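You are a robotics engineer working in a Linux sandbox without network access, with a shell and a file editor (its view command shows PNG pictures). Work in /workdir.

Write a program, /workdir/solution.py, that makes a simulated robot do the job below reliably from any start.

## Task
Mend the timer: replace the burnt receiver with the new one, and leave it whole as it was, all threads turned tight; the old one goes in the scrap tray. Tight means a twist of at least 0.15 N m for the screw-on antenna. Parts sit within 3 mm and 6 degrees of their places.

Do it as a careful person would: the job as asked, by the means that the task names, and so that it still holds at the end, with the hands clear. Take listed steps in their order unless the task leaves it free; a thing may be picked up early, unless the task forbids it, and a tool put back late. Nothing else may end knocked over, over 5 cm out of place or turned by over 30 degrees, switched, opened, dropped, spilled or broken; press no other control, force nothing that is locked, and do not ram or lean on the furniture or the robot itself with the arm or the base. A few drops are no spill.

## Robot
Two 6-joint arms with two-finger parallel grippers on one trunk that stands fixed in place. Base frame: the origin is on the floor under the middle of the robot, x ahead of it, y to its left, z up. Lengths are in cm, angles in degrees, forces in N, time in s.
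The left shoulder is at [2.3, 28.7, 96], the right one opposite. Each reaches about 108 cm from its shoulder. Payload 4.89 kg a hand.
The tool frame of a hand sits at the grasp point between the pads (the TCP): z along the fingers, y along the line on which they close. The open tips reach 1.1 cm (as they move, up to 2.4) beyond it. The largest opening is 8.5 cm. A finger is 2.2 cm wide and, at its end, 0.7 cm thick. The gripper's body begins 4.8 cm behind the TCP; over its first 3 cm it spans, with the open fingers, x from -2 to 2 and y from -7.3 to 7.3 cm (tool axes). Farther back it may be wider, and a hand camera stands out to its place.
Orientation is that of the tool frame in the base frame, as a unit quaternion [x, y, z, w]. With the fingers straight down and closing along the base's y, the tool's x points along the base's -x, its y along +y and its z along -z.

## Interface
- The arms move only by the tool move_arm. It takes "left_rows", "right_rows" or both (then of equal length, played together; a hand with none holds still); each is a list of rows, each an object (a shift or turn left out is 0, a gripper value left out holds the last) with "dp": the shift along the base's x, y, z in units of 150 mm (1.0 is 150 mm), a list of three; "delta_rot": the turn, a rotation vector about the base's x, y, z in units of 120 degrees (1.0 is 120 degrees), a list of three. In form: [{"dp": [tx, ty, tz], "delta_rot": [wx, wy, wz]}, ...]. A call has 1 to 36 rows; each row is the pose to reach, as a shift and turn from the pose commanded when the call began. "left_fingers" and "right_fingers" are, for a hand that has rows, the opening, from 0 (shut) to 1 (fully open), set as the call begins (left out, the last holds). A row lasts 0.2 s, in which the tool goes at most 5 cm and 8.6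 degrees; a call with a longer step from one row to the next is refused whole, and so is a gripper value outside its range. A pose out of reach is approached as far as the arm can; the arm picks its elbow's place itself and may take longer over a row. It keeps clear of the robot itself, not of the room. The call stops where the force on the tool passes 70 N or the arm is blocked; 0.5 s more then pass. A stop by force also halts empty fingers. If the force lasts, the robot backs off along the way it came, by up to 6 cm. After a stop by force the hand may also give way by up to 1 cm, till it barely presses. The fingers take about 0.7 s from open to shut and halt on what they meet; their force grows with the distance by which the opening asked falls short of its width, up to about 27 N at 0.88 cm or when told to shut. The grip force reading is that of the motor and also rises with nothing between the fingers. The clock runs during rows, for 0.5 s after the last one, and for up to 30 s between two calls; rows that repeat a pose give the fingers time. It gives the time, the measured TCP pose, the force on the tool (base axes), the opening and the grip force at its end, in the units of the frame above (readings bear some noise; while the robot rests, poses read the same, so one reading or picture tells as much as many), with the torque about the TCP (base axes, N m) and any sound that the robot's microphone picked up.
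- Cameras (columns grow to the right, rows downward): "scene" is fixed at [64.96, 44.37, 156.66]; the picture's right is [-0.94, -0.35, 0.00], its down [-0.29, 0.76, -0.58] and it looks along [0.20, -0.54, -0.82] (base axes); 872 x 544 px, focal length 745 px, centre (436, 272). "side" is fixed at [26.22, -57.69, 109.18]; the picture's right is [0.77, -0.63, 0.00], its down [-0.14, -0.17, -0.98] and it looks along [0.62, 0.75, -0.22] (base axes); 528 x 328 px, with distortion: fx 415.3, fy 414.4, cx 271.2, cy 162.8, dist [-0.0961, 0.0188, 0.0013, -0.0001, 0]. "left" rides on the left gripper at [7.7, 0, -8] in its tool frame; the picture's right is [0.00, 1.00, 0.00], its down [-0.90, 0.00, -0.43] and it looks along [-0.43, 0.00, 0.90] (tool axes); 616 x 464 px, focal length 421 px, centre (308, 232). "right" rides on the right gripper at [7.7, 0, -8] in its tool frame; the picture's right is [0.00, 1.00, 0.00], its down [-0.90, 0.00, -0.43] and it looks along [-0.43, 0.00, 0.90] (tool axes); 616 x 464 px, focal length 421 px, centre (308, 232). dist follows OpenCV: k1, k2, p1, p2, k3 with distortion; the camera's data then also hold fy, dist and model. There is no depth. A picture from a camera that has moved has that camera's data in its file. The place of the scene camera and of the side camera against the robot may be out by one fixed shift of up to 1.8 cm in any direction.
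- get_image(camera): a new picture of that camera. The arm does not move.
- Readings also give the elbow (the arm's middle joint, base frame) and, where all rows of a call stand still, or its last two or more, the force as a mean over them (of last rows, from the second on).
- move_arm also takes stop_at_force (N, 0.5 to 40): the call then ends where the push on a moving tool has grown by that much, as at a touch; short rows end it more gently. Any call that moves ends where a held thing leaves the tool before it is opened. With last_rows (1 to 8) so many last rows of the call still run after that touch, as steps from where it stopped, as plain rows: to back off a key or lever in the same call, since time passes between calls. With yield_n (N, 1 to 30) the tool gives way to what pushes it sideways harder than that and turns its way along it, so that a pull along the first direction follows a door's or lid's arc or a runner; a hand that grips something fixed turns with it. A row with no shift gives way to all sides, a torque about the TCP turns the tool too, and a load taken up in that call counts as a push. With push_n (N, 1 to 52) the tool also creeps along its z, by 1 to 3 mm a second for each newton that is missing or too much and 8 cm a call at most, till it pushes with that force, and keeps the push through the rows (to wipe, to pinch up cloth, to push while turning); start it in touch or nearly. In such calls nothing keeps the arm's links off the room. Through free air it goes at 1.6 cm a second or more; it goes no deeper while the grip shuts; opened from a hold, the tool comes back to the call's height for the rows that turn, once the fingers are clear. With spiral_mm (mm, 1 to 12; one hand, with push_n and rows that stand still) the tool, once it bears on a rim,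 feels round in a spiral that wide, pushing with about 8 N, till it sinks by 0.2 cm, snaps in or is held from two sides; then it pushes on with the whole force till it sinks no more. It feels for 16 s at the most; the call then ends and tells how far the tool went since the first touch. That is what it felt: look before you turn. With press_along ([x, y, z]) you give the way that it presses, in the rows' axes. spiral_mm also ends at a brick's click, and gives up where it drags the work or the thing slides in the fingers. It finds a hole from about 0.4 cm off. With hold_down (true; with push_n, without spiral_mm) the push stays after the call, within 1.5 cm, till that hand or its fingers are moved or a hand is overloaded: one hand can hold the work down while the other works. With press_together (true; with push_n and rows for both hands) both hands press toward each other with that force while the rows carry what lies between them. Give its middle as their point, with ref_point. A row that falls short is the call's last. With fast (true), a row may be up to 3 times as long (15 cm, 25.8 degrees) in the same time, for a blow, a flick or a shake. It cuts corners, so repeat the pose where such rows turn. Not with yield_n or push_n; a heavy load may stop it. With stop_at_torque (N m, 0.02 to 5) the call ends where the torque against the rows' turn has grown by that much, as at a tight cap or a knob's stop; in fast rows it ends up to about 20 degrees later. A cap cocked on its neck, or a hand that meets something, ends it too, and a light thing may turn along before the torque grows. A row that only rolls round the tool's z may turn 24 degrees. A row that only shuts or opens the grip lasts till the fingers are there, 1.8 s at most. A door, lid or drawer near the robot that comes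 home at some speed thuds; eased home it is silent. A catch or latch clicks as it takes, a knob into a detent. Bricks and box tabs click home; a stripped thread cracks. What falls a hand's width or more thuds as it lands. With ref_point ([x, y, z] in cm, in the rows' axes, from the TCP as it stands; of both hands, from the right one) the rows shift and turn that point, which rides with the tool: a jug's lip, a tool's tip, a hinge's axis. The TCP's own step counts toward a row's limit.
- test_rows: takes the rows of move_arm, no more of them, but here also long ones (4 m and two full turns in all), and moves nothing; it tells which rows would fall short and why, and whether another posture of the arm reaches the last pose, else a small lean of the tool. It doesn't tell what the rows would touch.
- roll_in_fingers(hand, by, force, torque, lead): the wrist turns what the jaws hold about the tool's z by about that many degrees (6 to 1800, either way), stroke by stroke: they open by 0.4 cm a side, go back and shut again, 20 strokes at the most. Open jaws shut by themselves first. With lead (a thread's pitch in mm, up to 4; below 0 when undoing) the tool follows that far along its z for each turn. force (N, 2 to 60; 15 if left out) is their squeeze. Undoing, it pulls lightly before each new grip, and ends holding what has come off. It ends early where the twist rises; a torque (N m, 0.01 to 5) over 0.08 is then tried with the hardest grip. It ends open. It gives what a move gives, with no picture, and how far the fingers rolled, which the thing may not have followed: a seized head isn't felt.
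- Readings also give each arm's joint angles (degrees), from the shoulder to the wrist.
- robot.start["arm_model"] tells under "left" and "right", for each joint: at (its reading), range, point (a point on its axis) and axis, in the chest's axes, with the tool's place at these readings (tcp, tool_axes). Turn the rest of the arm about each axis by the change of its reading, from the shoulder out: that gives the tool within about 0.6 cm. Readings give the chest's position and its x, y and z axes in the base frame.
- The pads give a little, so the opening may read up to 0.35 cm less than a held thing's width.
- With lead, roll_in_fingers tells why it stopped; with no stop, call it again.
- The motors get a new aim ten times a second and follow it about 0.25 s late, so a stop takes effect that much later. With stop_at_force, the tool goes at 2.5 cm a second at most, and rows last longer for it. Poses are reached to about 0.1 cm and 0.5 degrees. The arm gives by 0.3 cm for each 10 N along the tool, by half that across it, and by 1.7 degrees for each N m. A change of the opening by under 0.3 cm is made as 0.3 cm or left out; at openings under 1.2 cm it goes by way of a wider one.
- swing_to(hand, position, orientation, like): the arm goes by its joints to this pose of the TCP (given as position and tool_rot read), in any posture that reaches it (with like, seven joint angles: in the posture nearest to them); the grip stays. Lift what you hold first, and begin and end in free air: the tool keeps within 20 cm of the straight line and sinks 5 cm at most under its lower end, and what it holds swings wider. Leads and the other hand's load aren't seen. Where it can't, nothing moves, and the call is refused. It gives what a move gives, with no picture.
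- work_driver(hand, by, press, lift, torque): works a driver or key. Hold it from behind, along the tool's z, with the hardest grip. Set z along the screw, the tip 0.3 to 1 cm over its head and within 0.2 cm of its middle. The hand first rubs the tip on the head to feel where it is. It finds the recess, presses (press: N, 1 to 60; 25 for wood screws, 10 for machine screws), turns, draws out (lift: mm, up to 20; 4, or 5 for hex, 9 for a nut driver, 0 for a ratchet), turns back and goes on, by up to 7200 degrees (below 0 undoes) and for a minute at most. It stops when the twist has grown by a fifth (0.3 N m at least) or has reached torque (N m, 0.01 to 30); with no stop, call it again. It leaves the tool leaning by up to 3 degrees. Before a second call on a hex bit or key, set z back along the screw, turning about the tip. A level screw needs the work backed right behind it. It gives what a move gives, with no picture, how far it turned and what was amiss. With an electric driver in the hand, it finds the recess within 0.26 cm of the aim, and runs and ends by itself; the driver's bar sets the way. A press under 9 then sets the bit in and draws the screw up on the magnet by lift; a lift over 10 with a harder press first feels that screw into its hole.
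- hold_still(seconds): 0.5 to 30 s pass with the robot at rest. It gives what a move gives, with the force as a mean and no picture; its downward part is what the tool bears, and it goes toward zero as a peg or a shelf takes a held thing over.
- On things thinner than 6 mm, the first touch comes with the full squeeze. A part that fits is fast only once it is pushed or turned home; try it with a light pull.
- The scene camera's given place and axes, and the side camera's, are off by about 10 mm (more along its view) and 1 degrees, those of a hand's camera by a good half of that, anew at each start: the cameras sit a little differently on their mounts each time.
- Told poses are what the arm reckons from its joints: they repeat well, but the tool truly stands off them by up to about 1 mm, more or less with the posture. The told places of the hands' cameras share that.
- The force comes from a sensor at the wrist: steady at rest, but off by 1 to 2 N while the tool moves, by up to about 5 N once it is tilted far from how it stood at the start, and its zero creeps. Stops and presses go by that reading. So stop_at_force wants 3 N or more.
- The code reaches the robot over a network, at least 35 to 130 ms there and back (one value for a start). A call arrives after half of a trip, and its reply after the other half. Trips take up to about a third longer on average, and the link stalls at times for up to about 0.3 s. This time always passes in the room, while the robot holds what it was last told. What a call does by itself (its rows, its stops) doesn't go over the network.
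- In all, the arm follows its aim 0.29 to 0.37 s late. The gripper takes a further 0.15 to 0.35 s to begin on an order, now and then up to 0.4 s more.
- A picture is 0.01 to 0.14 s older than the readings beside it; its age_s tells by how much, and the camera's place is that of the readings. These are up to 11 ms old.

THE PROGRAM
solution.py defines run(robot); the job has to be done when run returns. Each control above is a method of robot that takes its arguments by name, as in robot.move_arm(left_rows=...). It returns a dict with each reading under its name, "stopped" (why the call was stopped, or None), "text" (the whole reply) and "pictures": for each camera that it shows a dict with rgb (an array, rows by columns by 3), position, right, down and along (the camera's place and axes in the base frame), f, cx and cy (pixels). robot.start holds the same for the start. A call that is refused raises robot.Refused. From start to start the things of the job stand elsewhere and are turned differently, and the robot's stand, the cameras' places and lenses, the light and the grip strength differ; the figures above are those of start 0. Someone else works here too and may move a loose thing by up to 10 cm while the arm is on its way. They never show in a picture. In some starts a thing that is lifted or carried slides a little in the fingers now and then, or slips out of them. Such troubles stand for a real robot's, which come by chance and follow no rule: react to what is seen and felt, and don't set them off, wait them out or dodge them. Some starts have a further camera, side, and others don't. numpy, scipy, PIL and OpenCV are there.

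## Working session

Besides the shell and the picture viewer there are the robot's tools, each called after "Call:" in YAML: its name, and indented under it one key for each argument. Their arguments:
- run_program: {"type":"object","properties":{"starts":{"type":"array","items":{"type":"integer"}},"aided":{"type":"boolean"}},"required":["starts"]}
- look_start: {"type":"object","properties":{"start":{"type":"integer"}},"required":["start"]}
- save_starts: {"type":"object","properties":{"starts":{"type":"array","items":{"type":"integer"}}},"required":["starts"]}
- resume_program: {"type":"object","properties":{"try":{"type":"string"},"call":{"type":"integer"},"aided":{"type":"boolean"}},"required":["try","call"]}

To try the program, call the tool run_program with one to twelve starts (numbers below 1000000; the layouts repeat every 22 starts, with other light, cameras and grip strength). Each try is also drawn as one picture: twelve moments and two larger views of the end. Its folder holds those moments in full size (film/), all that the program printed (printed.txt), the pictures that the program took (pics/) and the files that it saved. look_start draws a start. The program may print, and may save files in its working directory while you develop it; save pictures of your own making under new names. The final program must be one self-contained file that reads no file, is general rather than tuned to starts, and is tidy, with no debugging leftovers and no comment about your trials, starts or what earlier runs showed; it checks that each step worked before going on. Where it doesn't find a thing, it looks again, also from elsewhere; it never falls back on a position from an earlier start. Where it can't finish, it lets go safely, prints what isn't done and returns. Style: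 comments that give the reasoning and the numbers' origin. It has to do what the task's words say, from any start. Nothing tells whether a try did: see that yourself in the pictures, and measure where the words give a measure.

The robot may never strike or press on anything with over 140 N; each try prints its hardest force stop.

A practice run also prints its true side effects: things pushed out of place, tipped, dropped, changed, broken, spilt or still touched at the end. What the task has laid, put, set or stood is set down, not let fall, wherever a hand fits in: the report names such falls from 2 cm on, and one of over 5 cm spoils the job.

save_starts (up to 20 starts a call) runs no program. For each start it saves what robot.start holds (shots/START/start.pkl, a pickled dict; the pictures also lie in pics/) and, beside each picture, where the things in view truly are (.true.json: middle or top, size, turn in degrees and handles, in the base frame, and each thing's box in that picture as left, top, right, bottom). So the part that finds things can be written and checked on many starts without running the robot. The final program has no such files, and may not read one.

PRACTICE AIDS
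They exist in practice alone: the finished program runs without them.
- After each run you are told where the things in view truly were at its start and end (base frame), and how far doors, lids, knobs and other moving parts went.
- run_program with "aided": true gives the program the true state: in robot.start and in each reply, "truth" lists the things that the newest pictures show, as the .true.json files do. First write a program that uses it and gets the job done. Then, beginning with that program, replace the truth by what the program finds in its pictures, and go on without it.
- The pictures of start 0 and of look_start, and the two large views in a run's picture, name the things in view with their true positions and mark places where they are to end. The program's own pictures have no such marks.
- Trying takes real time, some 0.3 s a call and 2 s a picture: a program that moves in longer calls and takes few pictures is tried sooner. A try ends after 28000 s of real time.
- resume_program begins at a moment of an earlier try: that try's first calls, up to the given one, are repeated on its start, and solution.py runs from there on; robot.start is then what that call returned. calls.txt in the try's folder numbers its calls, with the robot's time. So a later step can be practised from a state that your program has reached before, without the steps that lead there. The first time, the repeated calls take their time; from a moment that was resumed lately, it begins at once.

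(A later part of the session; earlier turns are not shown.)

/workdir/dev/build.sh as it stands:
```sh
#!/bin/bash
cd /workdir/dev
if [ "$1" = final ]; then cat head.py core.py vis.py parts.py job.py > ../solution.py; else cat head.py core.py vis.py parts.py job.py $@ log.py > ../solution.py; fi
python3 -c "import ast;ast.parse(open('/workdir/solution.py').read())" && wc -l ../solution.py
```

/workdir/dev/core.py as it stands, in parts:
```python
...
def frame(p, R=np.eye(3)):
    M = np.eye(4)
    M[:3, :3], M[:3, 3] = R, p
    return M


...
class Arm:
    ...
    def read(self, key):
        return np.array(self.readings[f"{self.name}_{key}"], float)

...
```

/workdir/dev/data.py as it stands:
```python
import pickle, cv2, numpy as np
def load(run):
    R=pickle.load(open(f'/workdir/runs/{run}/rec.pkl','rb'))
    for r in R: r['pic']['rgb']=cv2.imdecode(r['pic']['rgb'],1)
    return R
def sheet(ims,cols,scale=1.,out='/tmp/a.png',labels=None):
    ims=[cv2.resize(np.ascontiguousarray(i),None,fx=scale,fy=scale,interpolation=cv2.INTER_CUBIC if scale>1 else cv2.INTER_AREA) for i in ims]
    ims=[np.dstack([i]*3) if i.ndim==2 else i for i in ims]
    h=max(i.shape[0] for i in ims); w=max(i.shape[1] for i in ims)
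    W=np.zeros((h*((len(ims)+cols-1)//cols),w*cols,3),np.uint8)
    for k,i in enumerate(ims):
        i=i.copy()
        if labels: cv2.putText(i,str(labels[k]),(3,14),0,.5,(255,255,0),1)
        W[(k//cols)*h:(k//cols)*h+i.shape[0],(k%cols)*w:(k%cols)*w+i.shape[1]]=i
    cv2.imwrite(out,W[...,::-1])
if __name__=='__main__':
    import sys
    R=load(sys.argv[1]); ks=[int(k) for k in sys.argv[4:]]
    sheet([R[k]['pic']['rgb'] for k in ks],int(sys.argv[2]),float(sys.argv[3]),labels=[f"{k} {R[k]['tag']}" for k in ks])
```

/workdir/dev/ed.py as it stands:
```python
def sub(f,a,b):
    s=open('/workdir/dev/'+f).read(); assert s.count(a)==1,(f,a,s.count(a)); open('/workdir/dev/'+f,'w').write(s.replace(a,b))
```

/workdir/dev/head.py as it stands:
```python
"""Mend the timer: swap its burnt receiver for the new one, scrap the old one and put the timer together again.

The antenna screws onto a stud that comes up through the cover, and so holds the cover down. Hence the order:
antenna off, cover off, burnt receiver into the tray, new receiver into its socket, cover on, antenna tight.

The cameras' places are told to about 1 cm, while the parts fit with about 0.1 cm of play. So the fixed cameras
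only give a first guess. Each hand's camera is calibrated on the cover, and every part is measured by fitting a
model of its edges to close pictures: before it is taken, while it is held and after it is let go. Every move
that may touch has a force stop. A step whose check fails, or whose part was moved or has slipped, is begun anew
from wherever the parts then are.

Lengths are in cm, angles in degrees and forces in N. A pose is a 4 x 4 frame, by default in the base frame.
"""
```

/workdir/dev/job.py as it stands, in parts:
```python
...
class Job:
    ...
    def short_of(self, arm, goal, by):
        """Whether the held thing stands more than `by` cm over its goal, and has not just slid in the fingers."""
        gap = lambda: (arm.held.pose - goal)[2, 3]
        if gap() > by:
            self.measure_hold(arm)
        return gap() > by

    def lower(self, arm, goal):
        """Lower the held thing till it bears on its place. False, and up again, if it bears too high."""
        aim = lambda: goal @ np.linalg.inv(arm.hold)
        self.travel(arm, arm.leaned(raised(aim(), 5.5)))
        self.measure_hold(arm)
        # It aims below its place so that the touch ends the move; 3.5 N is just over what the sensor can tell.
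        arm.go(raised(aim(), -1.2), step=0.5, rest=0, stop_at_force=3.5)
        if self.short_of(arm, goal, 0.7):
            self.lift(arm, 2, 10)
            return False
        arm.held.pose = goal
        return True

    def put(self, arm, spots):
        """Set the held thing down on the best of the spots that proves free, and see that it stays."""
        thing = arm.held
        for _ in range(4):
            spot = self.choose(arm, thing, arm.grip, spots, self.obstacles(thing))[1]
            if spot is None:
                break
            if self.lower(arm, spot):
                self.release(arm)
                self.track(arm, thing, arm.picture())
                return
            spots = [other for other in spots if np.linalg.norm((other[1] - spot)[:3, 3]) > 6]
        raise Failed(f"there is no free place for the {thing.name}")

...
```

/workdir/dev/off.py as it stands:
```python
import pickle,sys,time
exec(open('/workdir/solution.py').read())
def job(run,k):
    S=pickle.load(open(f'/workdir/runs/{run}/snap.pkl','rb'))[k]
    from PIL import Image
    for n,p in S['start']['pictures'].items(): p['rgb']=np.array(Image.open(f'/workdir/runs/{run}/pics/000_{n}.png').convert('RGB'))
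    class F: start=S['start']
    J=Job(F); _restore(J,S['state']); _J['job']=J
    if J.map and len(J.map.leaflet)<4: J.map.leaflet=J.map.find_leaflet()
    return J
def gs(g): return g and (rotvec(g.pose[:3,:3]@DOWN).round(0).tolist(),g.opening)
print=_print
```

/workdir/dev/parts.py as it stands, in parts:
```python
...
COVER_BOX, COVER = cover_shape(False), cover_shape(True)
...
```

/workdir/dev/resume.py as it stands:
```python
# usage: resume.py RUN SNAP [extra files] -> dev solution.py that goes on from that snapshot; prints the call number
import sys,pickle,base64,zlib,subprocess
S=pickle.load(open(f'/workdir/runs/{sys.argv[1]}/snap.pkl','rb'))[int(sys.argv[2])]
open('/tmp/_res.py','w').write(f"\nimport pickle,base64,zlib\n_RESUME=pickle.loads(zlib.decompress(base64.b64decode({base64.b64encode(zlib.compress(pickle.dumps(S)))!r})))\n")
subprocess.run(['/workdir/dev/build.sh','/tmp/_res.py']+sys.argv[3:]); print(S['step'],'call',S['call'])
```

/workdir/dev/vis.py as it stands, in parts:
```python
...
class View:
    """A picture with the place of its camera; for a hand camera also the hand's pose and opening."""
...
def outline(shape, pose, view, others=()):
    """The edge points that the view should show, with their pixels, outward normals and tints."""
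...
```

```bash
cd /workdir/runs && grep -n -B12 -A50 "push_n': 2" 024_start24/log.txt | grep -v "pic " | cut -c1-210 | head -64
```

```text
262-   measure_hold hold [-0.15 -0.    3.5 ] new receiver at [87.4  -7.66 84.58] yaw 0.0 tilt 0.6 ERR [ 0.   -0.06 -0.02] dyaw 0.0 truetilt 5 share 0.67 0.1s
263-   measure_board [87.46 -4.98 74.05] 0.29 share 0.80 0.0s
264-    l #190 t377.7 n5 {'top_at_force': 5} p[87.5  -5.71 83.69] e[-0.04  0.02 -0.07] F[ 0.4 -1.5  0.3] Mz0.0 w3.01  
266-   measure_hold hold [-0.16 -0.    3.51] new receiver at [87.5  -7.56 80.71] yaw 0.1 tilt 0.5 ERR [ 0.   -0.06  0.01] dyaw 0.1 truetilt 4 share 0.77 0.1s
267-   measure_board [87.49 -5.04 74.04] 0.31 share 0.75 0.0s
268-    l #192 t379.4 n3 {'top_at_force': 5} p[87.46 -5.81 82.27] e[-0.07  0.03 -0.05] F[ 0.  -1.4  0.1] Mz0.02 w3.01  
270-   measure_hold hold [-0.14  0.    3.5 ] new receiver at [87.5  -7.59 79.26] yaw 0.6 tilt 0.5 ERR [-0.    0.01  0.06] dyaw 0.6 truetilt 3 share 0.70 0.1s
271-   measure_board [87.48 -5.05 74.04] 0.35 share 0.83 0.0s
272-    l #194 t380.7 n2 {'top_at_force': 5} p[87.5  -5.9  82.08] e[-0.04 -0.03 -0.05] F[ 0.1 -1.3  0.1] Mz0.02 w3.01  
273:    l #195 t392.7 n3 {'push_n': 26, 'spiral_mm': 3, 'press_along': ''} p[87.67 -5.52 81.05] e[ 0.13  0.35 -1.08] F[-1.3 -1.   8. ] Mz-0.06 w3.01 stopped in row 3 (left hand): it sank and bears again, or is 
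274-    l #196 t394.0 n1 {'left_fingers': 0.47} p[87.77 -5.55 81.04] e[ 0.1  -0.03 -0.01] F[-0.8 -0.9  0.5] Mz0.02 w4.0  
275-    l #197 t395.7 n5  p[87.96 -2.84 85.54] e[ 0.13 -0.07 -0.04] F[-0.1 -1.7 -0.1] Mz0.01 w4.0  
276-    l #198 t400.4 n20 {'left_fingers': 1.0} p[88.18 -3.14 86.82] e[ 0.03 -0.   -0.02] F[ 0.5 -0.7 -0.7] Mz0.01 w8.51  
278-    l #200 t402.2 n5 {'left_fingers': 1.0} p[86.79 -5.08 87.01] e[ 0.07 -0.1  -0.02] F[ 0.8 -0.7 -1.1] Mz0.01 w8.51  
280-   measure_board [87.48 -5.04 74.04] 0.24 share 0.88 0.0s
281-  !! new_in Astray the new receiver is not home share 0.91
282-PRINT Again, since the new receiver is not home.
283-STEP new_in [] snap 8 call 201
284-STEP find ['new receiver'] snap 8 call 201
285-    l #202 t406.0 n14  p[ 52.    33.51 107.87] e[-0.01 -0.09 -0.1 ] F[ 0.3 -0.4 -0.4] Mz0.0 w8.51  
286-    r #203 t409.1 n12 {'ight_fingers': 1.0} p[84.9  -8.71 97.51] e[-0.   -0.05  0.02] F[-0.2 -0.1  1. ] Mz0.0 w8.51  
288-    r #205 t411.6 n8 {'ight_fingers': 1.0} p[86.19 -8.77 87.86] e[-0.07 -0.06  0.01] F[-0.2  0.6  0.2] Mz0.0 w8.51  
290-    r #207 t414.0 n8 {'ight_fingers': 1.0} p[88.6  -8.66 87.86] e[-0.05 -0.08 -0.01] F[-0.4  0.3  1.4] Mz0.0 w8.51  
292-    r #209 t416.6 n9 {'ight_fingers': 1.0} p[86.61 -6.1  87.9 ] e[ 0.05 -0.05  0.05] F[ 0.8  0.  -0.5] Mz0.0 w8.51  
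294-   inspect new receiver spot [87.52 -7.51 75.52] -> share 0.72 at [87.54 -7.28 78.67] z [0.03 0.12 0.99] share 0.72 28.5s
295-   find new receiver at [87.54 -7.28 78.67] yaw -2.3 tilt 7.2 ERR [-0.06  0.12  0.07] dyaw 0.7 truetilt 7 share 0.72 28.6s
296-    r #211 t449.3 n12  p[ 52.11 -33.69 105.51] e[ 0.12 -0.09 -0.01] F[0.4 0.2 0.8] Mz0.0 w8.51  
297-    l #212 t453.7 n18 {'left_fingers': 0.47} p[87.87 -1.83 86.21] e[ 0.01 -0.05 -0.01] F[-0.1 -1.   0.6] Mz0.01 w4.0  
299-   track new receiver at [87.6  -7.24 78.67] yaw -2.3 tilt 7.2 ERR [0.   0.16 0.07] dyaw 0.7 truetilt 7 share 0.95 0.1s
300-    l #214 t455.2 n3  p[87.98 -1.78 83.31] e[ 0.06 -0.04 -0.02] F[-0.1 -1.6  0.4] Mz0.02 w4.0  
302-   track new receiver at [87.59 -7.22 78.66] yaw -2.4 tilt 7.2 ERR [-0.01  0.18  0.06] dyaw 0.6 truetilt 7 share 0.76 0.0s
303-    l #216 t458.3 n8 {'top_at_force': 5} p[87.67 -5.85 80.01] e[ 0.05 -0.   -0.06] F[-0.1 -0.9  0.3] Mz0.01 w4.0  
305-  !! track Astray the new receiver is not where it was share 0.00
306-    l #218 t460.2 n5  p[87.93 -1.72 83.27] e[ 0.04 -0.05 -0.05] F[-0.1 -2.1 -0.4] Mz-0.01 w4.0  
307-PRINT Again, since the new receiver is not where it was.
308-STEP new_in [] snap 9 call 218
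309-STEP find ['new receiver'] snap 9 call 218
310-    l #219 t461.3 n2  p[87.94 -1.72 86.21] e[ 0.05 -0.05 -0.02] F[-0.2 -1.5 -0.3] Mz0.0 w4.0  
311-    l #220 t465.6 n18  p[ 52.08  33.56 107.92] e[ 0.07 -0.04 -0.05] F[ 0.8 -0.5  0.2] Mz-0.01 w4.0  
312-    r #221 t469.6 n12 {'ight_fingers': 1.0} p[85.01 -8.45 97.48] e[ 0.03 -0.07 -0.01] F[0.2 0.1 1.1] Mz0.0 w8.51  
314-    r #223 t472.0 n8 {'ight_fingers': 1.0} p[86.29 -8.56 87.87] e[-0.04 -0.14  0.02] F[-0.1  0.9  0. ] Mz-0.01 w8.51  
316-    r #225 t474.5 n8 {'ight_fingers': 1.0} p[88.53 -8.44 87.87] e[-0.02 -0.06 -0.01] F[-0.3  0.3  0.9] Mz-0.01 w8.51  
318-    r #227 t477.1 n9 {'ight_fingers': 1.0} p[86.64 -5.86 87.9 ] e[ 0.01 -0.1   0.05] F[ 1.4  0.  -0.2] Mz-0.01 w8.51  
320-   inspect new receiver spot [87.59 -7.22 75.52] -> share 0.80 at [87.52 -7.29 78.7 ] z [0.03 0.12 0.99] share 0.80 26.5s
321-   find new receiver at [87.52 -7.29 78.7 ] yaw -2.6 tilt 7.1 ERR [-0.08  0.11  0.1 ] dyaw 0.4 truetilt 7 share 0.80 26.6s
322-    r #229 t509.2 n24 {'ight_fingers': 0.47} p[87.57 -9.21 85.82] e[-0.01 -0.11  0.05] F[0.2 1.3 0.5] Mz-0.01 w4.0  
--
333-   measure_hold hold [ 0.09 -0.01  1.99] new receiver at [87.41 -7.59 84.65] yaw 0.2 tilt 0.6 ERR [-0.09  0.11  0.05] dyaw 0.2 truetilt 0 share 0.77 0.1s
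334-   measure_board [87.41 -4.93 74.01] 0.03 share 0.82 0.0s
335-    r #237 t519.4 n5 {'top_at_force': 5} p[87.43 -8.22 82.63] e[ 0.01 -0.12  0.04] F[-0.3  1.2  0.4] Mz-0.01 w3.01  
337-   measure_hold hold [ 0.1  -0.01  2.  ] new receiver at [87.44 -7.54 80.75] yaw 0.3 tilt 0.5 ERR [-0.06  0.06  0.05] dyaw 0.3 truetilt 1 share 0.77 0.1s
338-   measure_board [87.44 -4.97 74.01] 0.06 share 0.62 0.0s
339-    r #239 t521.1 n3 {'top_at_force': 5} p[87.41 -8.19 81.09] e[-0.02 -0.04  0.04] F[-0.1  0.9  0.6] Mz-0.02 w3.01  
341-   measure_hold hold [ 0.1  -0.01  2.  ] new receiver at [87.42 -7.5  79.21] yaw -0.1 tilt 0.3 ERR [-0.08  0.1   0.01] dyaw -0.1 truetilt 0 share 0.61 0.1s
342-   measure_board [87.45 -4.96 74.01] 0.05 share 0.56 0.0s
343-    r #241 t522.3 n2 {'top_at_force': 5} p[87.47 -8.32 80.93] e[ 0.   -0.11  0.03] F[-0.2  1.2 -0.1] Mz-0.04 w3.01  
344:    r #242 t527.7 n3 {'push_n': 26, 'spiral_mm': 3, 'press_along': ''} p[87.47 -8.27 80.01] e[ 0.   -0.06 -0.89] F[-0.9  1.6  9.4] Mz-0.01 w3.01 stopped in row 3 (right hand): it sank and bears again, or is
345-    r #243 t529.4 n1 {'ight_fingers': 0.47} p[87.47 -8.27 80.01] e[0. 0. 0.] F[-0.4  1.4  0.7] Mz-0.03 w3.97  
346-    r #244 t531.1 n5  p[ 87.57 -10.48  84.75] e[ 0.08 -0.03 -0.09] F[ 0.   1.1 -0.1] Mz-0.02 w4.0  
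347-    r #245 t532.0 n1  p[ 87.55 -10.48  85.27] e[ 0.06 -0.03 -0.09] F[-0.3  1.   0.2] Mz-0.04 w4.0  
348-    r #246 t535.7 n15 {'ight_fingers': 1.0} p[87.96 -4.68 87.61] e[ 0.01 -0.02 -0.07] F[ 0.2 -0.3  0.1] Mz0.0 w8.51  
350-    r #248 t537.5 n5 {'ight_fingers': 1.0} p[85.61 -4.81 87.46] e[ 0.07 -0.04 -0.05] F[ 1.2  1.3 -1.2] Mz-0.04 w8.51  
352-   measure_board [87.45 -4.93 74.02] 0.07 share 0.88 0.0s
353-   new_in RESULT new receiver at [87.47 -7.56 78.16] yaw 0.3 tilt 0.2 ERR [-0.03  0.04  0.06] dyaw 0.3 truetilt 1 share 0.88 27.7s
```

```bash
cd /workdir/dev && python3 resume.py 045_start126 7
```

```text
1952 ../solution.py
new_in call 148
```

Call:
resume_program:
  try: "045_start126"
  call: 148
  aided: true

```text
start 126: the program ran to its end; ended at 635 s after 166 calls; force stops 0; side effects: none; picture: runs/046_start126/film.png
truly, at the start (base frame, cm): timer cover middle [77.5, 10.0, 78.0], turned -90.0 degrees; receiver middle [70.0, 21.1, 76.7], turned -89.0 degrees; screw-on antenna middle [77.5, 10.0, 82.6], turned -90.0 degrees; scrap tray top [77.0, -9.0, 74.4], turned -90.0 degrees; card holder middle [70.0, 21.1, 74.7], turned -89.0 degrees; scrap tray middle [77.0, -9.0, 75.2], turned -90.0 degrees; knurled nut middle [67.0, 52.7, 74.6], turned -90.0 degrees; lap timer leaflet middle [96.2, 7.9, 87.3], turned -85.0 degrees
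truly, at the end (base frame, cm): timer cover middle [77.5, 10.0, 78.0], turned -90.0 degrees; receiver middle [77.5, 7.4, 78.1], turned -90.0 degrees; screw-on antenna middle [77.5, 10.0, 82.6], turned -17.0 degrees; burnt receiver middle [77.1, -8.9, 74.8], turned -155.0 degrees; scrap tray top [77.0, -9.0, 74.4], turned -90.0 degrees; knurled nut middle [67.0, 52.7, 74.6], turned -90.0 degrees; knurled nut middle [67.0, 58.3, 74.6], turned -90.0 degrees
['cover_on Astray the cover slipped out share 1.00'] ['The timer is mended.']
```

```bash
cd /workdir/dev && python3 resume.py 045_start125 8
```

```text
1952 ../solution.py
cover_on call 166
```

Call:
resume_program:
  try: "045_start125"
  call: 166
  aided: true

```text
start 125: the program ran to its end; ended at 445 s after 61 calls; force stops 0; side effects: none; picture: runs/047_start125/film.png
truly, at the start (base frame, cm): timer cover middle [87.5, 15.0, 78.0], turned -90.0 degrees; receiver middle [77.6, 27.8, 76.7], turned -96.0 degrees; screw-on antenna middle [87.5, 15.0, 82.6], turned -90.0 degrees; scrap tray top [78.7, 16.3, 74.4], turned -94.0 degrees; card holder middle [77.6, 27.8, 74.7], turned -96.0 degrees; knurled nut middle [77.0, 57.7, 74.6], turned -90.0 degrees
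truly, at the end (base frame, cm): timer cover middle [87.2, -2.3, 81.9], turned -87.0 degrees; receiver middle [87.5, 20.8, 78.1], turned -90.0 degrees; receiver middle [87.5, 17.6, 78.1], turned -90.0 degrees; receiver middle [87.5, 12.4, 78.1], turned -91.0 degrees; receiver middle [87.5, 9.2, 78.1], turned -90.0 degrees; screw-on antenna middle [87.5, 32.0, 76.0], turned 111.0 degrees; burnt receiver middle [78.8, 17.7, 74.8], turned -92.0 degrees; scrap tray top [78.7, 16.3, 74.4], turned -94.0 degrees
['cover_on Astray the cover slipped out share 1.00', 'put Failed there is no free place for the cover share 0.14', 'put Failed there is no free place for the cover share 0.14'] ['Stopped, since there is no free place for the cover. N']
```

```bash
cd /workdir/dev && cut -c1-230 ../runs/047_start125/log.txt
```

```text
STEP cover_on [] snap 0 call 167
STEP find ['cover'] snap 0 call 167
    l #168 t313.4 n14 {'left_fingers': 1.0} p[80.26  2.37 96.65] e[ 0.01  0.   -0.  ] F[-0.1 -0.7 -1.1] Mz0.0 w8.52  
   pic 0
    l #170 t317.4 n15  p[ 35.96  41.93 101.6 ] e[-0.05 -0.07 -0.07] F[-0.2 -0.3 -0.4] Mz0.0 w8.52  
    r #171 t321.1 n14 {'ight_fingers': 1.0} p[68.36 -8.17 94.51] e[-0.05  0.06 -0.02] F[-1.1 -0.6  0.2] Mz0.0 w8.52  
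   pic 1
    r #173 t323.8 n9 {'ight_fingers': 1.0} p[75.97 -3.31 95.34] e[ 0.    0.05 -0.04] F[ 0.3 -0.3  1.4] Mz0.01 w8.52  
   pic 2
    r #175 t326.6 n9 {'ight_fingers': 1.0} p[68.88  1.7  94.54] e[-0.    0.06  0.01] F[ 0.6 -0.7  1.1] Mz0.01 w8.52  
   pic 3
   inspect cover spot [72.79 -3.49 75.45] -> share 0.97 at [73.08 -2.72 76.81] z [-1.    0.05 -0.01] share 0.97 11.3s
   find cover at [73.08 -2.72 76.81] yaw 36.4 tilt 90.4 ERR [ 0.08 -0.02  0.01] dyaw 39.4 truetilt 90 share 0.97 11.4s
   rests 30 of 56 share 0.00 0.2s
    r #177 t341.7 n13 {'ight_fingers': 0.8} p[ 72.37 -15.98  84.86] e[-0.02  0.05 -0.01] F[-1.6  1.  -0.7] Mz-0.18 w6.84  
   pic 4
   track cover at [73.07 -2.7  76.78] yaw 36.4 tilt 90.4 ERR [ 0.07 -0.   -0.02] dyaw 39.4 truetilt 90 share 1.00 0.0s
    r #179 t343.3 n3  p[ 72.39 -15.99  82.45] e[-0.01  0.01 -0.02] F[-2.   0.5 -0.6] Mz-0.23 w6.84  
   pic 5
   track cover at [73.1  -2.72 76.79] yaw 36.4 tilt 90.4 ERR [ 0.1  -0.02 -0.01] dyaw 39.4 truetilt 90 share 1.00 0.0s
    r #181 t347.2 n10 {'top_at_force': 5} p[ 72.64 -10.36  78.93] e[-0.07  0.04  0.04] F[-1.8  0.1 -0.5] Mz-0.19 w6.84  
   pic 6
   track cover at [73.06 -2.77 76.76] yaw 36.4 tilt 90.4 ERR [ 0.06 -0.07 -0.04] dyaw 39.4 truetilt 90 share 1.00 0.0s
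    r #183 t348.5 n2 {'top_at_force': 5} p[ 72.74 -10.48  78.75] e[ 0.    0.01 -0.04] F[-1.4  0.4 -0.3] Mz-0.13 w6.84  
    r #184 t350.6 n1 {'ight_fingers': 0.0} p[ 72.74 -10.48  78.77] e[ 0.    0.01 -0.02] F[-1.8  0.4 -0.3] Mz-0.22 w5.21  
   take right hold [2.45 0.   7.59] grip [-87. -26.  26.] 6.800000000000001 share 0.00 0.0s
    r #185 t356.3 n1 {'ight_fingers': 0.8} p[ 72.73 -10.44  85.6 ] e[0.   0.   0.01] F[-2.   0.2 -0.6] Mz-0.24 w6.79  
    r #186 t356.3 n14 {'top_at_force': 15} p[ 72.73 -10.44  85.6 ] e[-0.01  0.05  0.01] F[-2.   0.2 -0.6] Mz-0.24 w6.79  
  !! cover_on Astray the cover slipped out share 1.00
PRINT Again, since the cover slipped out.
STEP cover_on [] snap 1 call 186
STEP find ['cover'] snap 1 call 186
    r #187 t360.9 n19 {'ight_fingers': 1.0} p[73.1  -2.33 98.17] e[-0.02  0.03  0.01] F[ 0.6 -0.4  0.2] Mz-0.01 w8.52  
   pic 7
    r #189 t363.7 n9 {'ight_fingers': 1.0} p[ 69.01 -10.67  94.51] e[-0.03 -0.01 -0.02] F[0.3 0.9 0.3] Mz0.01 w8.52  
   pic 8
    r #191 t366.5 n9 {'ight_fingers': 1.0} p[76.59 -5.81 95.45] e[ 0.   -0.03  0.07] F[-0.2 -0.2  0.6] Mz0.01 w8.52  
   pic 9
    r #193 t369.3 n9 {'ight_fingers': 1.0} p[69.54 -0.77 94.54] e[0.03 0.02 0.01] F[1.  0.  0.2] Mz0.01 w8.52  
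   pic 10
   inspect cover spot [73.42 -5.92 75.45] -> share 1.00 at [72.96 -5.44 76.77] z [-1.   0.1 -0. ] share 1.00 13.4s
   find cover at [72.96 -5.44 76.77] yaw 43.5 tilt 90.1 ERR [ 0.06  0.06 -0.03] dyaw -41.5 truetilt 90 share 1.00 13.4s
   rests 30 of 56 share 0.00 0.2s
    r #195 t386.4 n13 {'ight_fingers': 0.8} p[ 71.72 -18.71  84.93] e[ 0.06 -0.03  0.06] F[-2.   0.3 -0.2] Mz-0.21 w6.79  
   pic 11
   track cover at [72.95 -5.46 76.76] yaw 43.5 tilt 90.1 ERR [ 0.05  0.04 -0.04] dyaw -41.5 truetilt 90 share 1.00 0.0s
    r #197 t388.0 n3  p[ 71.64 -18.72  82.53] e[-0.03 -0.02  0.02] F[-1.8  0.  -0.3] Mz-0.19 w6.79  
   pic 12
   track cover at [72.95 -5.46 76.78] yaw 43.5 tilt 90.1 ERR [ 0.05  0.04 -0.02] dyaw -41.5 truetilt 90 share 1.00 0.0s
    r #199 t391.9 n10 {'top_at_force': 5} p[ 72.25 -13.03  78.91] e[0.01 0.04 0.05] F[-1.8 -0.1  0.2] Mz-0.19 w6.79  
   pic 13
   track cover at [72.93 -5.52 76.77] yaw 43.5 tilt 90.1 ERR [ 0.03 -0.02 -0.03] dyaw -41.5 truetilt 90 share 1.00 0.0s
    r #201 t393.3 n2 {'top_at_force': 5} p[ 72.18 -13.18  78.77] e[-0.    0.01 -0.06] F[-1.5 -0.1 -0.3] Mz-0.16 w6.79  
    r #202 t395.6 n1 {'ight_fingers': 0.0} p[ 72.19 -13.19  78.77] e[ 0.01  0.   -0.06] F[-1.9  0.1 -0.4] Mz-0.18 w5.16  
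   take right hold [ 2.51 -0.    7.56] grip [-87. -26.  26.] 6.800000000000001 share 0.00 0.0s
    r #203 t399.3 n14 {'top_at_force': 15} p[ 72.18 -13.19  85.67] e[-0.    0.    0.04] F[-1.6  0.6 -1.5] Mz-0.19 w5.16  
    r #204 t404.7 n23  p[77.11  3.45 95.07] e[-0.05  0.    0.02] F[0.9 0.3 0.7] Mz-0.05 w5.21  
   pic 14
   measure_hold hold [ 2.51 -0.    7.56] cover at [78.54  2.06 87.36] yaw -45.1 tilt 90.2 ERR [-0.16 -0.34  0.56] dyaw -25.1 truetilt 93 share 0.14 0.1s
    r #206 t408.0 n14 {'top_at_force': 3.5} p[77.18  3.48 90.36] e[0.02 0.03 2.01] F[ 1.2 -0.3  1.8] Mz-0.02 w5.21 stopped in row 12 (right hand): the force on the tool changed by as much as was asked; the commanded pose now  
   pic 15
   measure_hold hold [ 2.51 -0.    7.56] cover at [78.61  2.09 82.65] yaw -45.1 tilt 90.2 ERR [-0.19 -0.31  0.55] dyaw -24.1 truetilt 93 share 0.14 0.1s
    r #208 t409.9 n4 {'top_at_force': 10} p[77.18  3.45 92.34] e[ 0.   -0.03 -0.02] F[ 1.1 -0.5  0.3] Mz-0.02 w5.21  
    r #209 t413.3 n13  p[86.16 -1.6  95.1 ] e[ 0.   -0.04  0.05] F[0.7 0.1 0.4] Mz-0.02 w5.21  
   pic 16
   measure_hold hold [ 2.51 -0.    7.56] cover at [87.61 -3.06 87.41] yaw -45.2 tilt 90.0 ERR [-0.19 -0.36  0.61] dyaw -19.2 truetilt 93 share 0.12 0.1s
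    r #211 t416.6 n14 {'top_at_force': 3.5} p[86.15 -1.54 90.33] e[-0.01  0.02  1.98] F[ 1.5 -0.3  2.6] Mz-0.04 w5.21 stopped in row 12 (right hand): the force on the tool changed by as much as was asked; the commanded pose now  
   pic 17
   measure_hold hold [ 2.51 -0.    7.56] cover at [87.6  -3.   82.64] yaw -45.0 tilt 90.0 ERR [-0.2  -0.3   0.64] dyaw -17.0 truetilt 93 share 0.12 0.1s
    r #213 t418.4 n4 {'top_at_force': 10} p[86.15 -1.54 92.34] e[0.   0.   0.01] F[ 0.8 -0.3 -0.1] Mz-0.01 w5.21  
  !! put Failed there is no free place for the cover share 0.14
PRINT Stopped, since there is no free place for the cover. Not done: putting the cover back, screwing the antenna tight.
STEP leave [] snap 1 call 213
    r #214 t422.1 n14  p[76.57  2.   95.06] e[-0.   -0.02  0.01] F[-0.6 -0.3 -0.4] Mz0.04 w5.21  
   pic 18
   measure_hold hold [ 2.51 -0.    7.56] cover at [78.58  1.95 87.35] yaw -0.2 tilt 89.7 ERR [ 0.18 -0.35  0.65] dyaw -29.2 truetilt 92 share 0.14 0.1s
    r #216 t425.4 n14 {'top_at_force': 3.5} p[76.56  1.98 90.39] e[-0.01 -0.04  2.04] F[-0.8  0.5  0.5] Mz-0.01 w5.21 stopped in row 12 (right hand): the force on the tool changed by as much as was asked; the commanded pose now  
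   pic 19
   measure_hold hold [ 2.51 -0.    7.56] cover at [78.59  1.93 82.69] yaw -0.2 tilt 89.7 ERR [ 0.19 -0.37  0.59] dyaw -28.2 truetilt 92 share 0.12 0.1s
    r #218 t427.2 n4 {'top_at_force': 10} p[76.59  2.   92.37] e[ 0.03  0.02 -0.02] F[-0.4  0.4 -1.4] Mz-0.03 w5.21  
    r #219 t430.6 n13  p[85.57 -2.99 94.98] e[ 0.01 -0.   -0.07] F[ 0.3  0.2 -0.7] Mz0.0 w5.21  
   pic 20
   measure_hold hold [ 2.51 -0.    7.56] cover at [87.55 -2.97 87.27] yaw 0.1 tilt 90.1 ERR [ 0.15 -0.37  0.57] dyaw -29.9 truetilt 93 share 0.12 0.1s
    r #221 t433.9 n14 {'top_at_force': 3.5} p[85.58 -3.   90.39] e[ 0.02 -0.01  2.04] F[0.1 0.4 0.7] Mz0.0 w5.21 stopped in row 12 (right hand): the force on the tool changed by as much as was asked; the commanded pose now  
   pic 21
   measure_hold hold [ 2.51 -0.    7.56] cover at [87.56 -2.98 82.68] yaw 0.1 tilt 90.1 ERR [ 0.16 -0.28  0.58] dyaw -29.9 truetilt 93 share 0.14 0.1s
    r #223 t435.7 n4 {'top_at_force': 10} p[85.61 -3.   92.33] e[ 0.03  0.   -0.06] F[-0.4  0.1 -1.3] Mz0.0 w5.21  
  !! put Failed there is no free place for the cover share 0.14
    r #224 t437.6 n36 {'top_at_force': 3.5} p[85.61 -2.98 90.42] e[ 0.03  0.02 15.92] F[-0.2  0.8  1.3] Mz-0.02 w5.21 stopped in row 7 (right hand): the force on the tool changed by as much as was asked; the commanded pose now l 
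    r #225 t439.1 n1 {'ight_fingers': 0.8} p[85.6  -2.98 90.42] e[-0.01  0.    0.  ] F[-0.2  0.5  0.5] Mz-0.01 w6.77  
    r #226 t441.1 n6  p[81.89 -3.   96.05] e[-0.08 -0.02  0.  ] F[ 0.1  0.3 -0.2] Mz-0.02 w6.77  
    r #227 t445.1 n16  p[ 35.98 -41.94 105.72] e[-0.01  0.06 -0.04] F[-0.1 -0.1  0.3] Mz0.01 w6.77  
```

View /workdir/runs/047_start125/film.png

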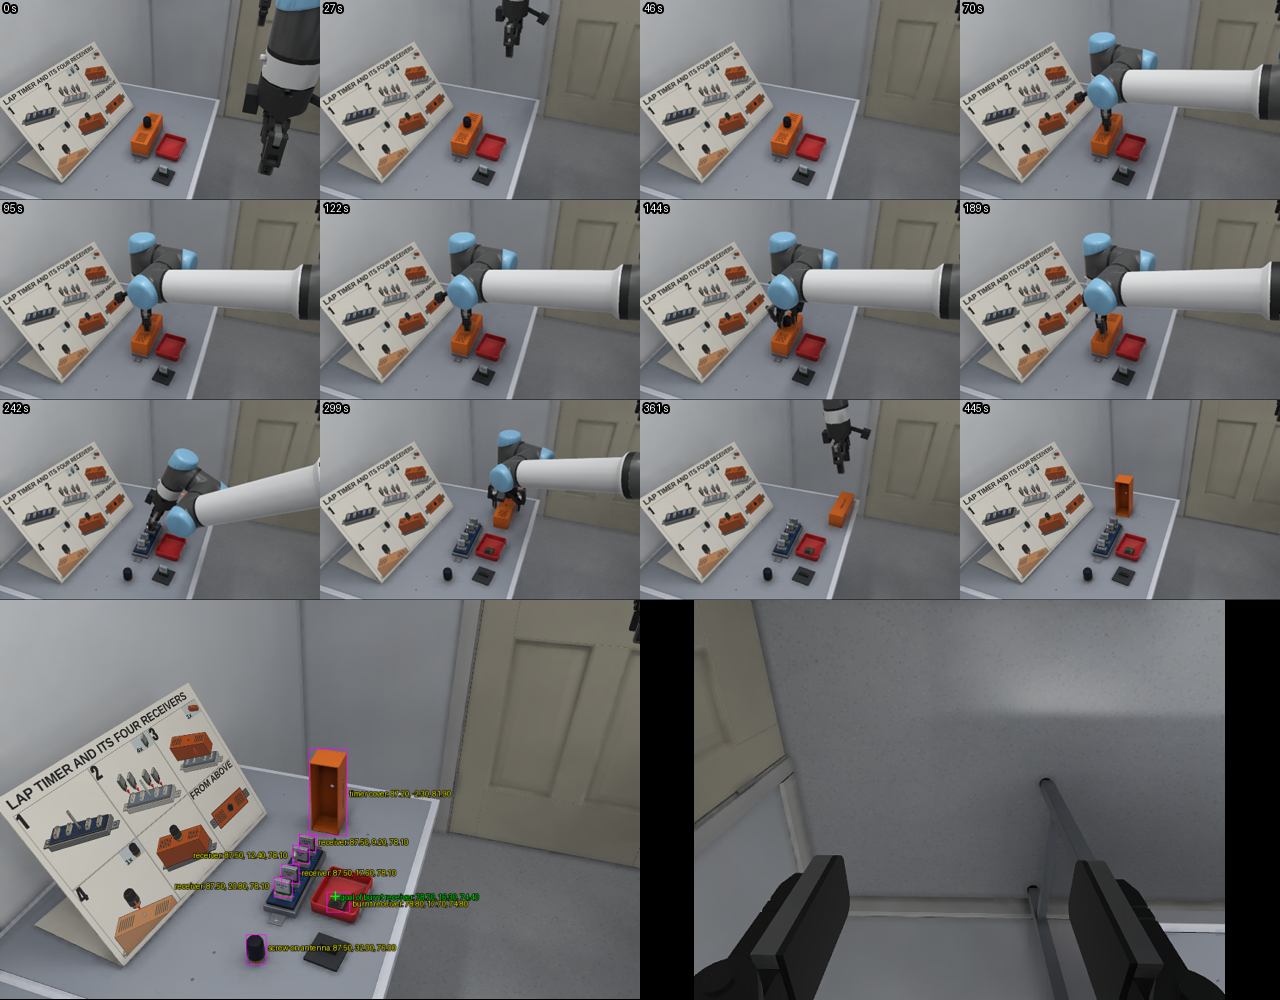

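```bash
cd /workdir/dev && cat > sv6.py <<'EOF'
exec(open('off.py').read())
from data import load, sheet
run='047_start125'; J=job('045_start125',8); R=load(run); ims=[]
for k in (13,14):
    r=R[k]; A=next(a for a in J.arms if a.name==r['hand'])
    v=View(r['pic'],A); v.hand=frame(r['p'],r['R']); v.width=r['w']
    pose=r['poses']['cover'][0]
    im=np.clip(v.rgb,0,255).astype(np.uint8)
    for u in outline(COVER,pose,v)[1]: cv2.circle(im,tuple((u+.5).astype(int).tolist()),1,(0,255,255),-1)
    ims.append(im)
sheet(ims,2,1)
EOF
python3 sv6.py
```

```text
Traceback (most recent call last):
  File "/workdir/dev/sv6.py", line 3, in <module>
    run='047_start125'; J=job('045_start125',8); R=load(run); ims=[]
                          ~~~^^^^^^^^^^^^^^^^^^
  File "<string>", line 8, in job
  File "<string>", line 1939, in _jinit
AttributeError: type object 'F' has no attribute 'hold_still'
```

View /tmp/a.png

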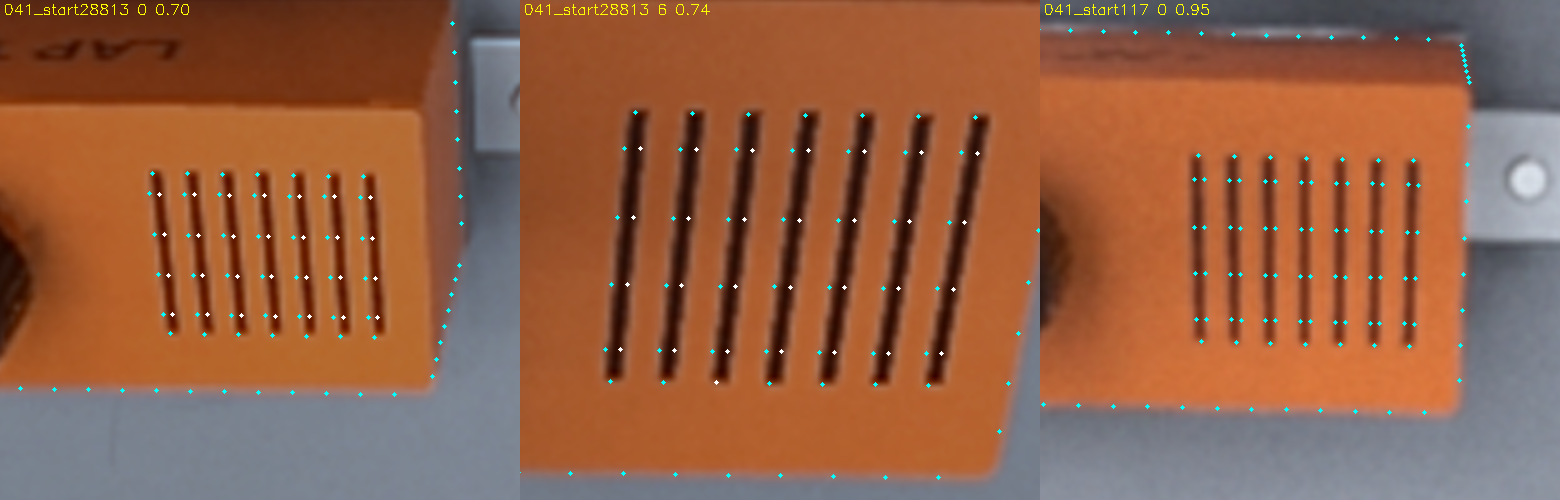

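```bash
cd /workdir/dev && ./build.sh && python3 sv6.py
```

```text
1949 ../solution.py
```

View /tmp/a.png

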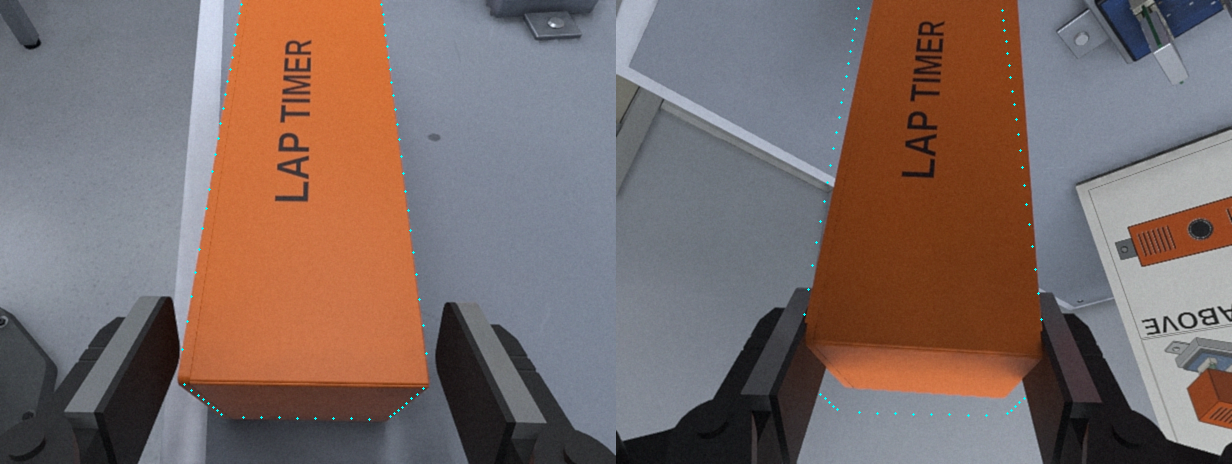

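```bash
cd /workdir/dev && python3 - <<'EOF'
from ed import sub
sub('job.py','''    def lower(self, arm, goal):
        """Lower the held thing till it bears on its place. False, and up again, if it bears too high."""''',
'''    def lower(self, arm, goal, leeway=0.7):
        """Lower the held thing till it bears on its place. False, and up again, if it bears `leeway` cm too high."""''')
sub('job.py',"        if self.short_of(arm, goal, 0.7):\n","        if self.short_of(arm, goal, leeway):\n")
sub('job.py','''        """Set the held thing down on the best of the spots that proves free, and see that it stays."""
        thing = arm.held
        for _ in range(4):
''','''        """Set the held thing down on the best of the spots that proves free, and see that it stays.
        Where one bare spot after another feels too high, the thing rather hangs lower than it shows."""
        thing = arm.held
        for leeway in (0.7, 1.5, 2.5, 3):
''')
sub('job.py',"            if self.lower(arm, spot):\n","            if self.lower(arm, spot, leeway):\n")
EOF
python3 resume.py 045_start125 8
```

```text
1953 ../solution.py
cover_on call 166
```

Call:
resume_program:
  try: "045_start125"
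  call: 166
  aided: true

```text
start 125: the program ran to its end; ended at 387 s after 34 calls; force stops 0; side effects: none; picture: runs/048_start125/film.png
truly, at the start (base frame, cm): timer cover middle [87.5, 15.0, 78.0], turned -90.0 degrees; receiver middle [77.6, 27.8, 76.7], turned -96.0 degrees; screw-on antenna middle [87.5, 15.0, 82.6], turned -90.0 degrees; scrap tray top [78.7, 16.3, 74.4], turned -94.0 degrees; card holder middle [77.6, 27.8, 74.7], turned -96.0 degrees; knurled nut middle [77.0, 57.7, 74.6], turned -90.0 degrees
truly, at the end (base frame, cm): timer cover middle [78.6, 2.1, 81.9], turned -135.0 degrees; receiver middle [87.5, 20.8, 78.1], turned -90.0 degrees; receiver middle [87.5, 17.6, 78.1], turned -90.0 degrees; receiver middle [87.5, 12.4, 78.1], turned -91.0 degrees; receiver middle [87.5, 9.2, 78.1], turned -90.0 degrees; screw-on antenna middle [87.5, 32.0, 76.0], turned 111.0 degrees; burnt receiver middle [78.8, 17.7, 74.8], turned -92.0 degrees; scrap tray top [78.7, 16.3, 74.4], turned -94.0 degrees
['cover_on Astray the left hand does not get over the cover share 1.00', 'cover_on Astray the left hand does not get over the cover share 0.00', 'cover_on Astray the left hand does not get over the cover share 0.00', 'cover_on Astray the left hand does not get over the cover share 0.00', 'cover_on Astray the left hand does not get over the cover share 0.00', 'cover_on Astray the left hand does not get over the cover share 0.00', 'cover_on Astray the left hand does not get over the cover share 0.00', 'cover_on Astray the left hand does not get over the cover share 0.00'] ['Stopped, since the left hand does not get over the cov']
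```

```bash
cd /workdir/dev && cut -c1-260 ../runs/048_start125/log.txt | sed -n 10,70p
```

```text
    r #175 t326.6 n9 {'ight_fingers': 1.0} p[68.9   1.73 94.54] e[-0.    0.05  0.01] F[ 0.8 -0.7  0.8] Mz0.0 w8.52  
   pic 3
   inspect cover spot [72.81 -3.46 75.45] -> share 0.98 at [73.09 -2.71 76.78] z [-1.    0.05 -0.01] share 0.98 11.5s
   find cover at [73.09 -2.71 76.78] yaw 15.4 tilt 90.4 ERR [ 0.09 -0.01 -0.02] dyaw 18.4 truetilt 90 share 0.98 11.6s
   rests 30 of 56 share 0.00 0.2s
    r #177 t341.8 n13 {'ight_fingers': 0.8} p[ 72.42 -15.93  84.91] e[0.02 0.06 0.03] F[-1.9  1.2 -0.8] Mz-0.22 w6.84  
   pic 4
   track cover at [73.08 -2.71 76.77] yaw 15.4 tilt 90.4 ERR [ 0.08 -0.01 -0.03] dyaw 18.4 truetilt 90 share 1.00 0.0s
    r #179 t343.4 n3  p[ 72.41 -15.95  82.49] e[ 0.    0.04 -0.01] F[-1.4 -0.1 -0.1] Mz-0.15 w6.84  
   pic 5
   track cover at [73.07 -2.72 76.79] yaw 15.4 tilt 90.4 ERR [ 0.07 -0.02 -0.01] dyaw 18.4 truetilt 90 share 1.00 0.0s
    r #181 t347.3 n10 {'top_at_force': 5} p[ 72.67 -10.41  78.9 ] e[-0.01  0.01 -0.  ] F[-1.7  0.1 -0.4] Mz-0.18 w6.79  
   pic 6
   track cover at [73.06 -2.77 76.75] yaw 15.4 tilt 90.4 ERR [ 0.06 -0.07 -0.05] dyaw 18.4 truetilt 90 share 1.00 0.0s
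    r #183 t349.6 n1 {'ight_fingers': 0.0} p[ 72.65 -10.38  78.9 ] e[-0.03  0.04 -0.  ] F[-1.7  0.1 -0.1] Mz-0.17 w5.21  
   take right hold [2.31 0.   7.57] grip [-87. -26.  26.] 6.800000000000001 share 0.00 0.0s
    r #184 t353.2 n14 {'top_at_force': 15} p[ 72.64 -10.39  85.68] e[-0.04  0.03 -0.02] F[-1.3  0.1 -2.2] Mz-0.16 w5.21  
    r #185 t358.7 n23  p[77.07  3.61 94.94] e[ 0.01  0.05 -0.02] F[ 0.6 -0.1  0.4] Mz-0.01 w5.21  
   pic 7
   measure_hold hold [2.35 0.04 7.63] cover at [78.64  2.14 87.25] yaw -45.1 tilt 90.5 ERR [ 0.04 -0.06 -0.05] dyaw -18.1 truetilt 91 share 1.00 0.1s
    r #187 t362.2 n14 {'top_at_force': 3.5} p[77.06  3.6  89.6 ] e[0.03 0.03 1.28] F[ 1.6 -0.1  2.5] Mz-0.06 w5.21 stopped in row 14 (right hand): the force on the tool changed by as much as was asked; the commanded pose now  
    r #188 t363.7 n1 {'ight_fingers': 0.8} p[77.07  3.6  89.6 ] e[0.01 0.   0.  ] F[ 1.3 -0.2  1.3] Mz-0.04 w6.79  
    r #189 t365.7 n6  p[74.45  6.21 95.16] e[-0.02  0.03 -0.05] F[ 1.3 -0.3  0.3] Mz-0.04 w6.79  
   pic 8
   track cover at [78.67  2.1  81.84] yaw -45.4 tilt 90.0 ERR [ 0.07 -0.   -0.06] dyaw -0.4 truetilt 90 share 1.00 0.0s
   put done share 1.00 0.2s
    r #191 t369.8 n16  p[ 35.99 -41.96 105.68] e[-0.    0.04 -0.08] F[ 0.6 -0.5  0.4] Mz0.01 w6.79  
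    l #192 t374.9 n23 {'left_fingers': 0.94} p[70.85  0.03 96.46] e[-2.62  3.06  0.36] F[-0.2  2.5  0.4] Mz-0.29 w8.04  
  !! cover_on Astray the left hand does not get over the cover share 1.00
PRINT Again, since the left hand does not get over the cover.
STEP cover_on [] snap 1 call 192
    l #193 t375.9 n3 {'left_fingers': 0.94} p[71.41 -0.63 96.37] e[-2.06  2.4   0.27] F[0.2 2.6 0.8] Mz-0.25 w8.04  
  !! cover_on Astray the left hand does not get over the cover share 0.00
PRINT Again, since the left hand does not get over the cover.
STEP cover_on [] snap 2 call 193
    l #194 t376.9 n2 {'left_fingers': 0.94} p[71.4  -0.62 96.31] e[-2.07  2.41  0.21] F[-0.2  2.7  0.5] Mz-0.3 w8.04  
  !! cover_on Astray the left hand does not get over the cover share 0.00
PRINT Again, since the left hand does not get over the cover.
STEP cover_on [] snap 3 call 194
    l #195 t378.0 n2 {'left_fingers': 0.94} p[71.4  -0.62 96.31] e[-2.07  2.41  0.21] F[-0.1  2.3  0.7] Mz-0.25 w8.04  
  !! cover_on Astray the left hand does not get over the cover share 0.00
PRINT Again, since the left hand does not get over the cover.
STEP cover_on [] snap 4 call 195
    l #196 t379.0 n2 {'left_fingers': 0.94} p[71.4  -0.62 96.31] e[-2.07  2.41  0.21] F[-0.2  2.3  0.8] Mz-0.26 w8.04  
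  !! cover_on Astray the left hand does not get over the cover share 0.00
PRINT Again, since the left hand does not get over the cover.
STEP cover_on [] snap 5 call 196
    l #197 t380.1 n2 {'left_fingers': 0.94} p[71.4  -0.62 96.31] e[-2.07  2.41  0.21] F[-0.1  2.6  0.7] Mz-0.27 w8.04  
  !! cover_on Astray the left hand does not get over the cover share 0.00
PRINT Again, since the left hand does not get over the cover.
STEP cover_on [] snap 6 call 197
    l #198 t381.1 n2 {'left_fingers': 0.94} p[71.4  -0.62 96.31] e[-2.07  2.41  0.21] F[-0.2  2.4  0.6] Mz-0.26 w8.04  
  !! cover_on Astray the left hand does not get over the cover share 0.00
PRINT Again, since the left hand does not get over the cover.
STEP cover_on [] snap 7 call 198
    l #199 t382.1 n2 {'left_fingers': 0.94} p[71.4  -0.62 96.31] e[-2.07  2.41  0.21] F[0.  2.5 0.7] Mz-0.27 w8.04  
  !! cover_on Astray the left hand does not get over the cover share 0.00
PRINT Again, since the left hand does not get over the cover.
PRINT Stopped, since the left hand does not get over the cover. Not done: putting the cover back, screwing the antenna tight.
STEP leave [] snap 7 call 199
    l #200 t387.2 n21  p[ 36.02  42.   101.7 ] e[0.01 0.   0.03] F[-0.4  0.3 -0.3] Mz0.01 w8.04  
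```

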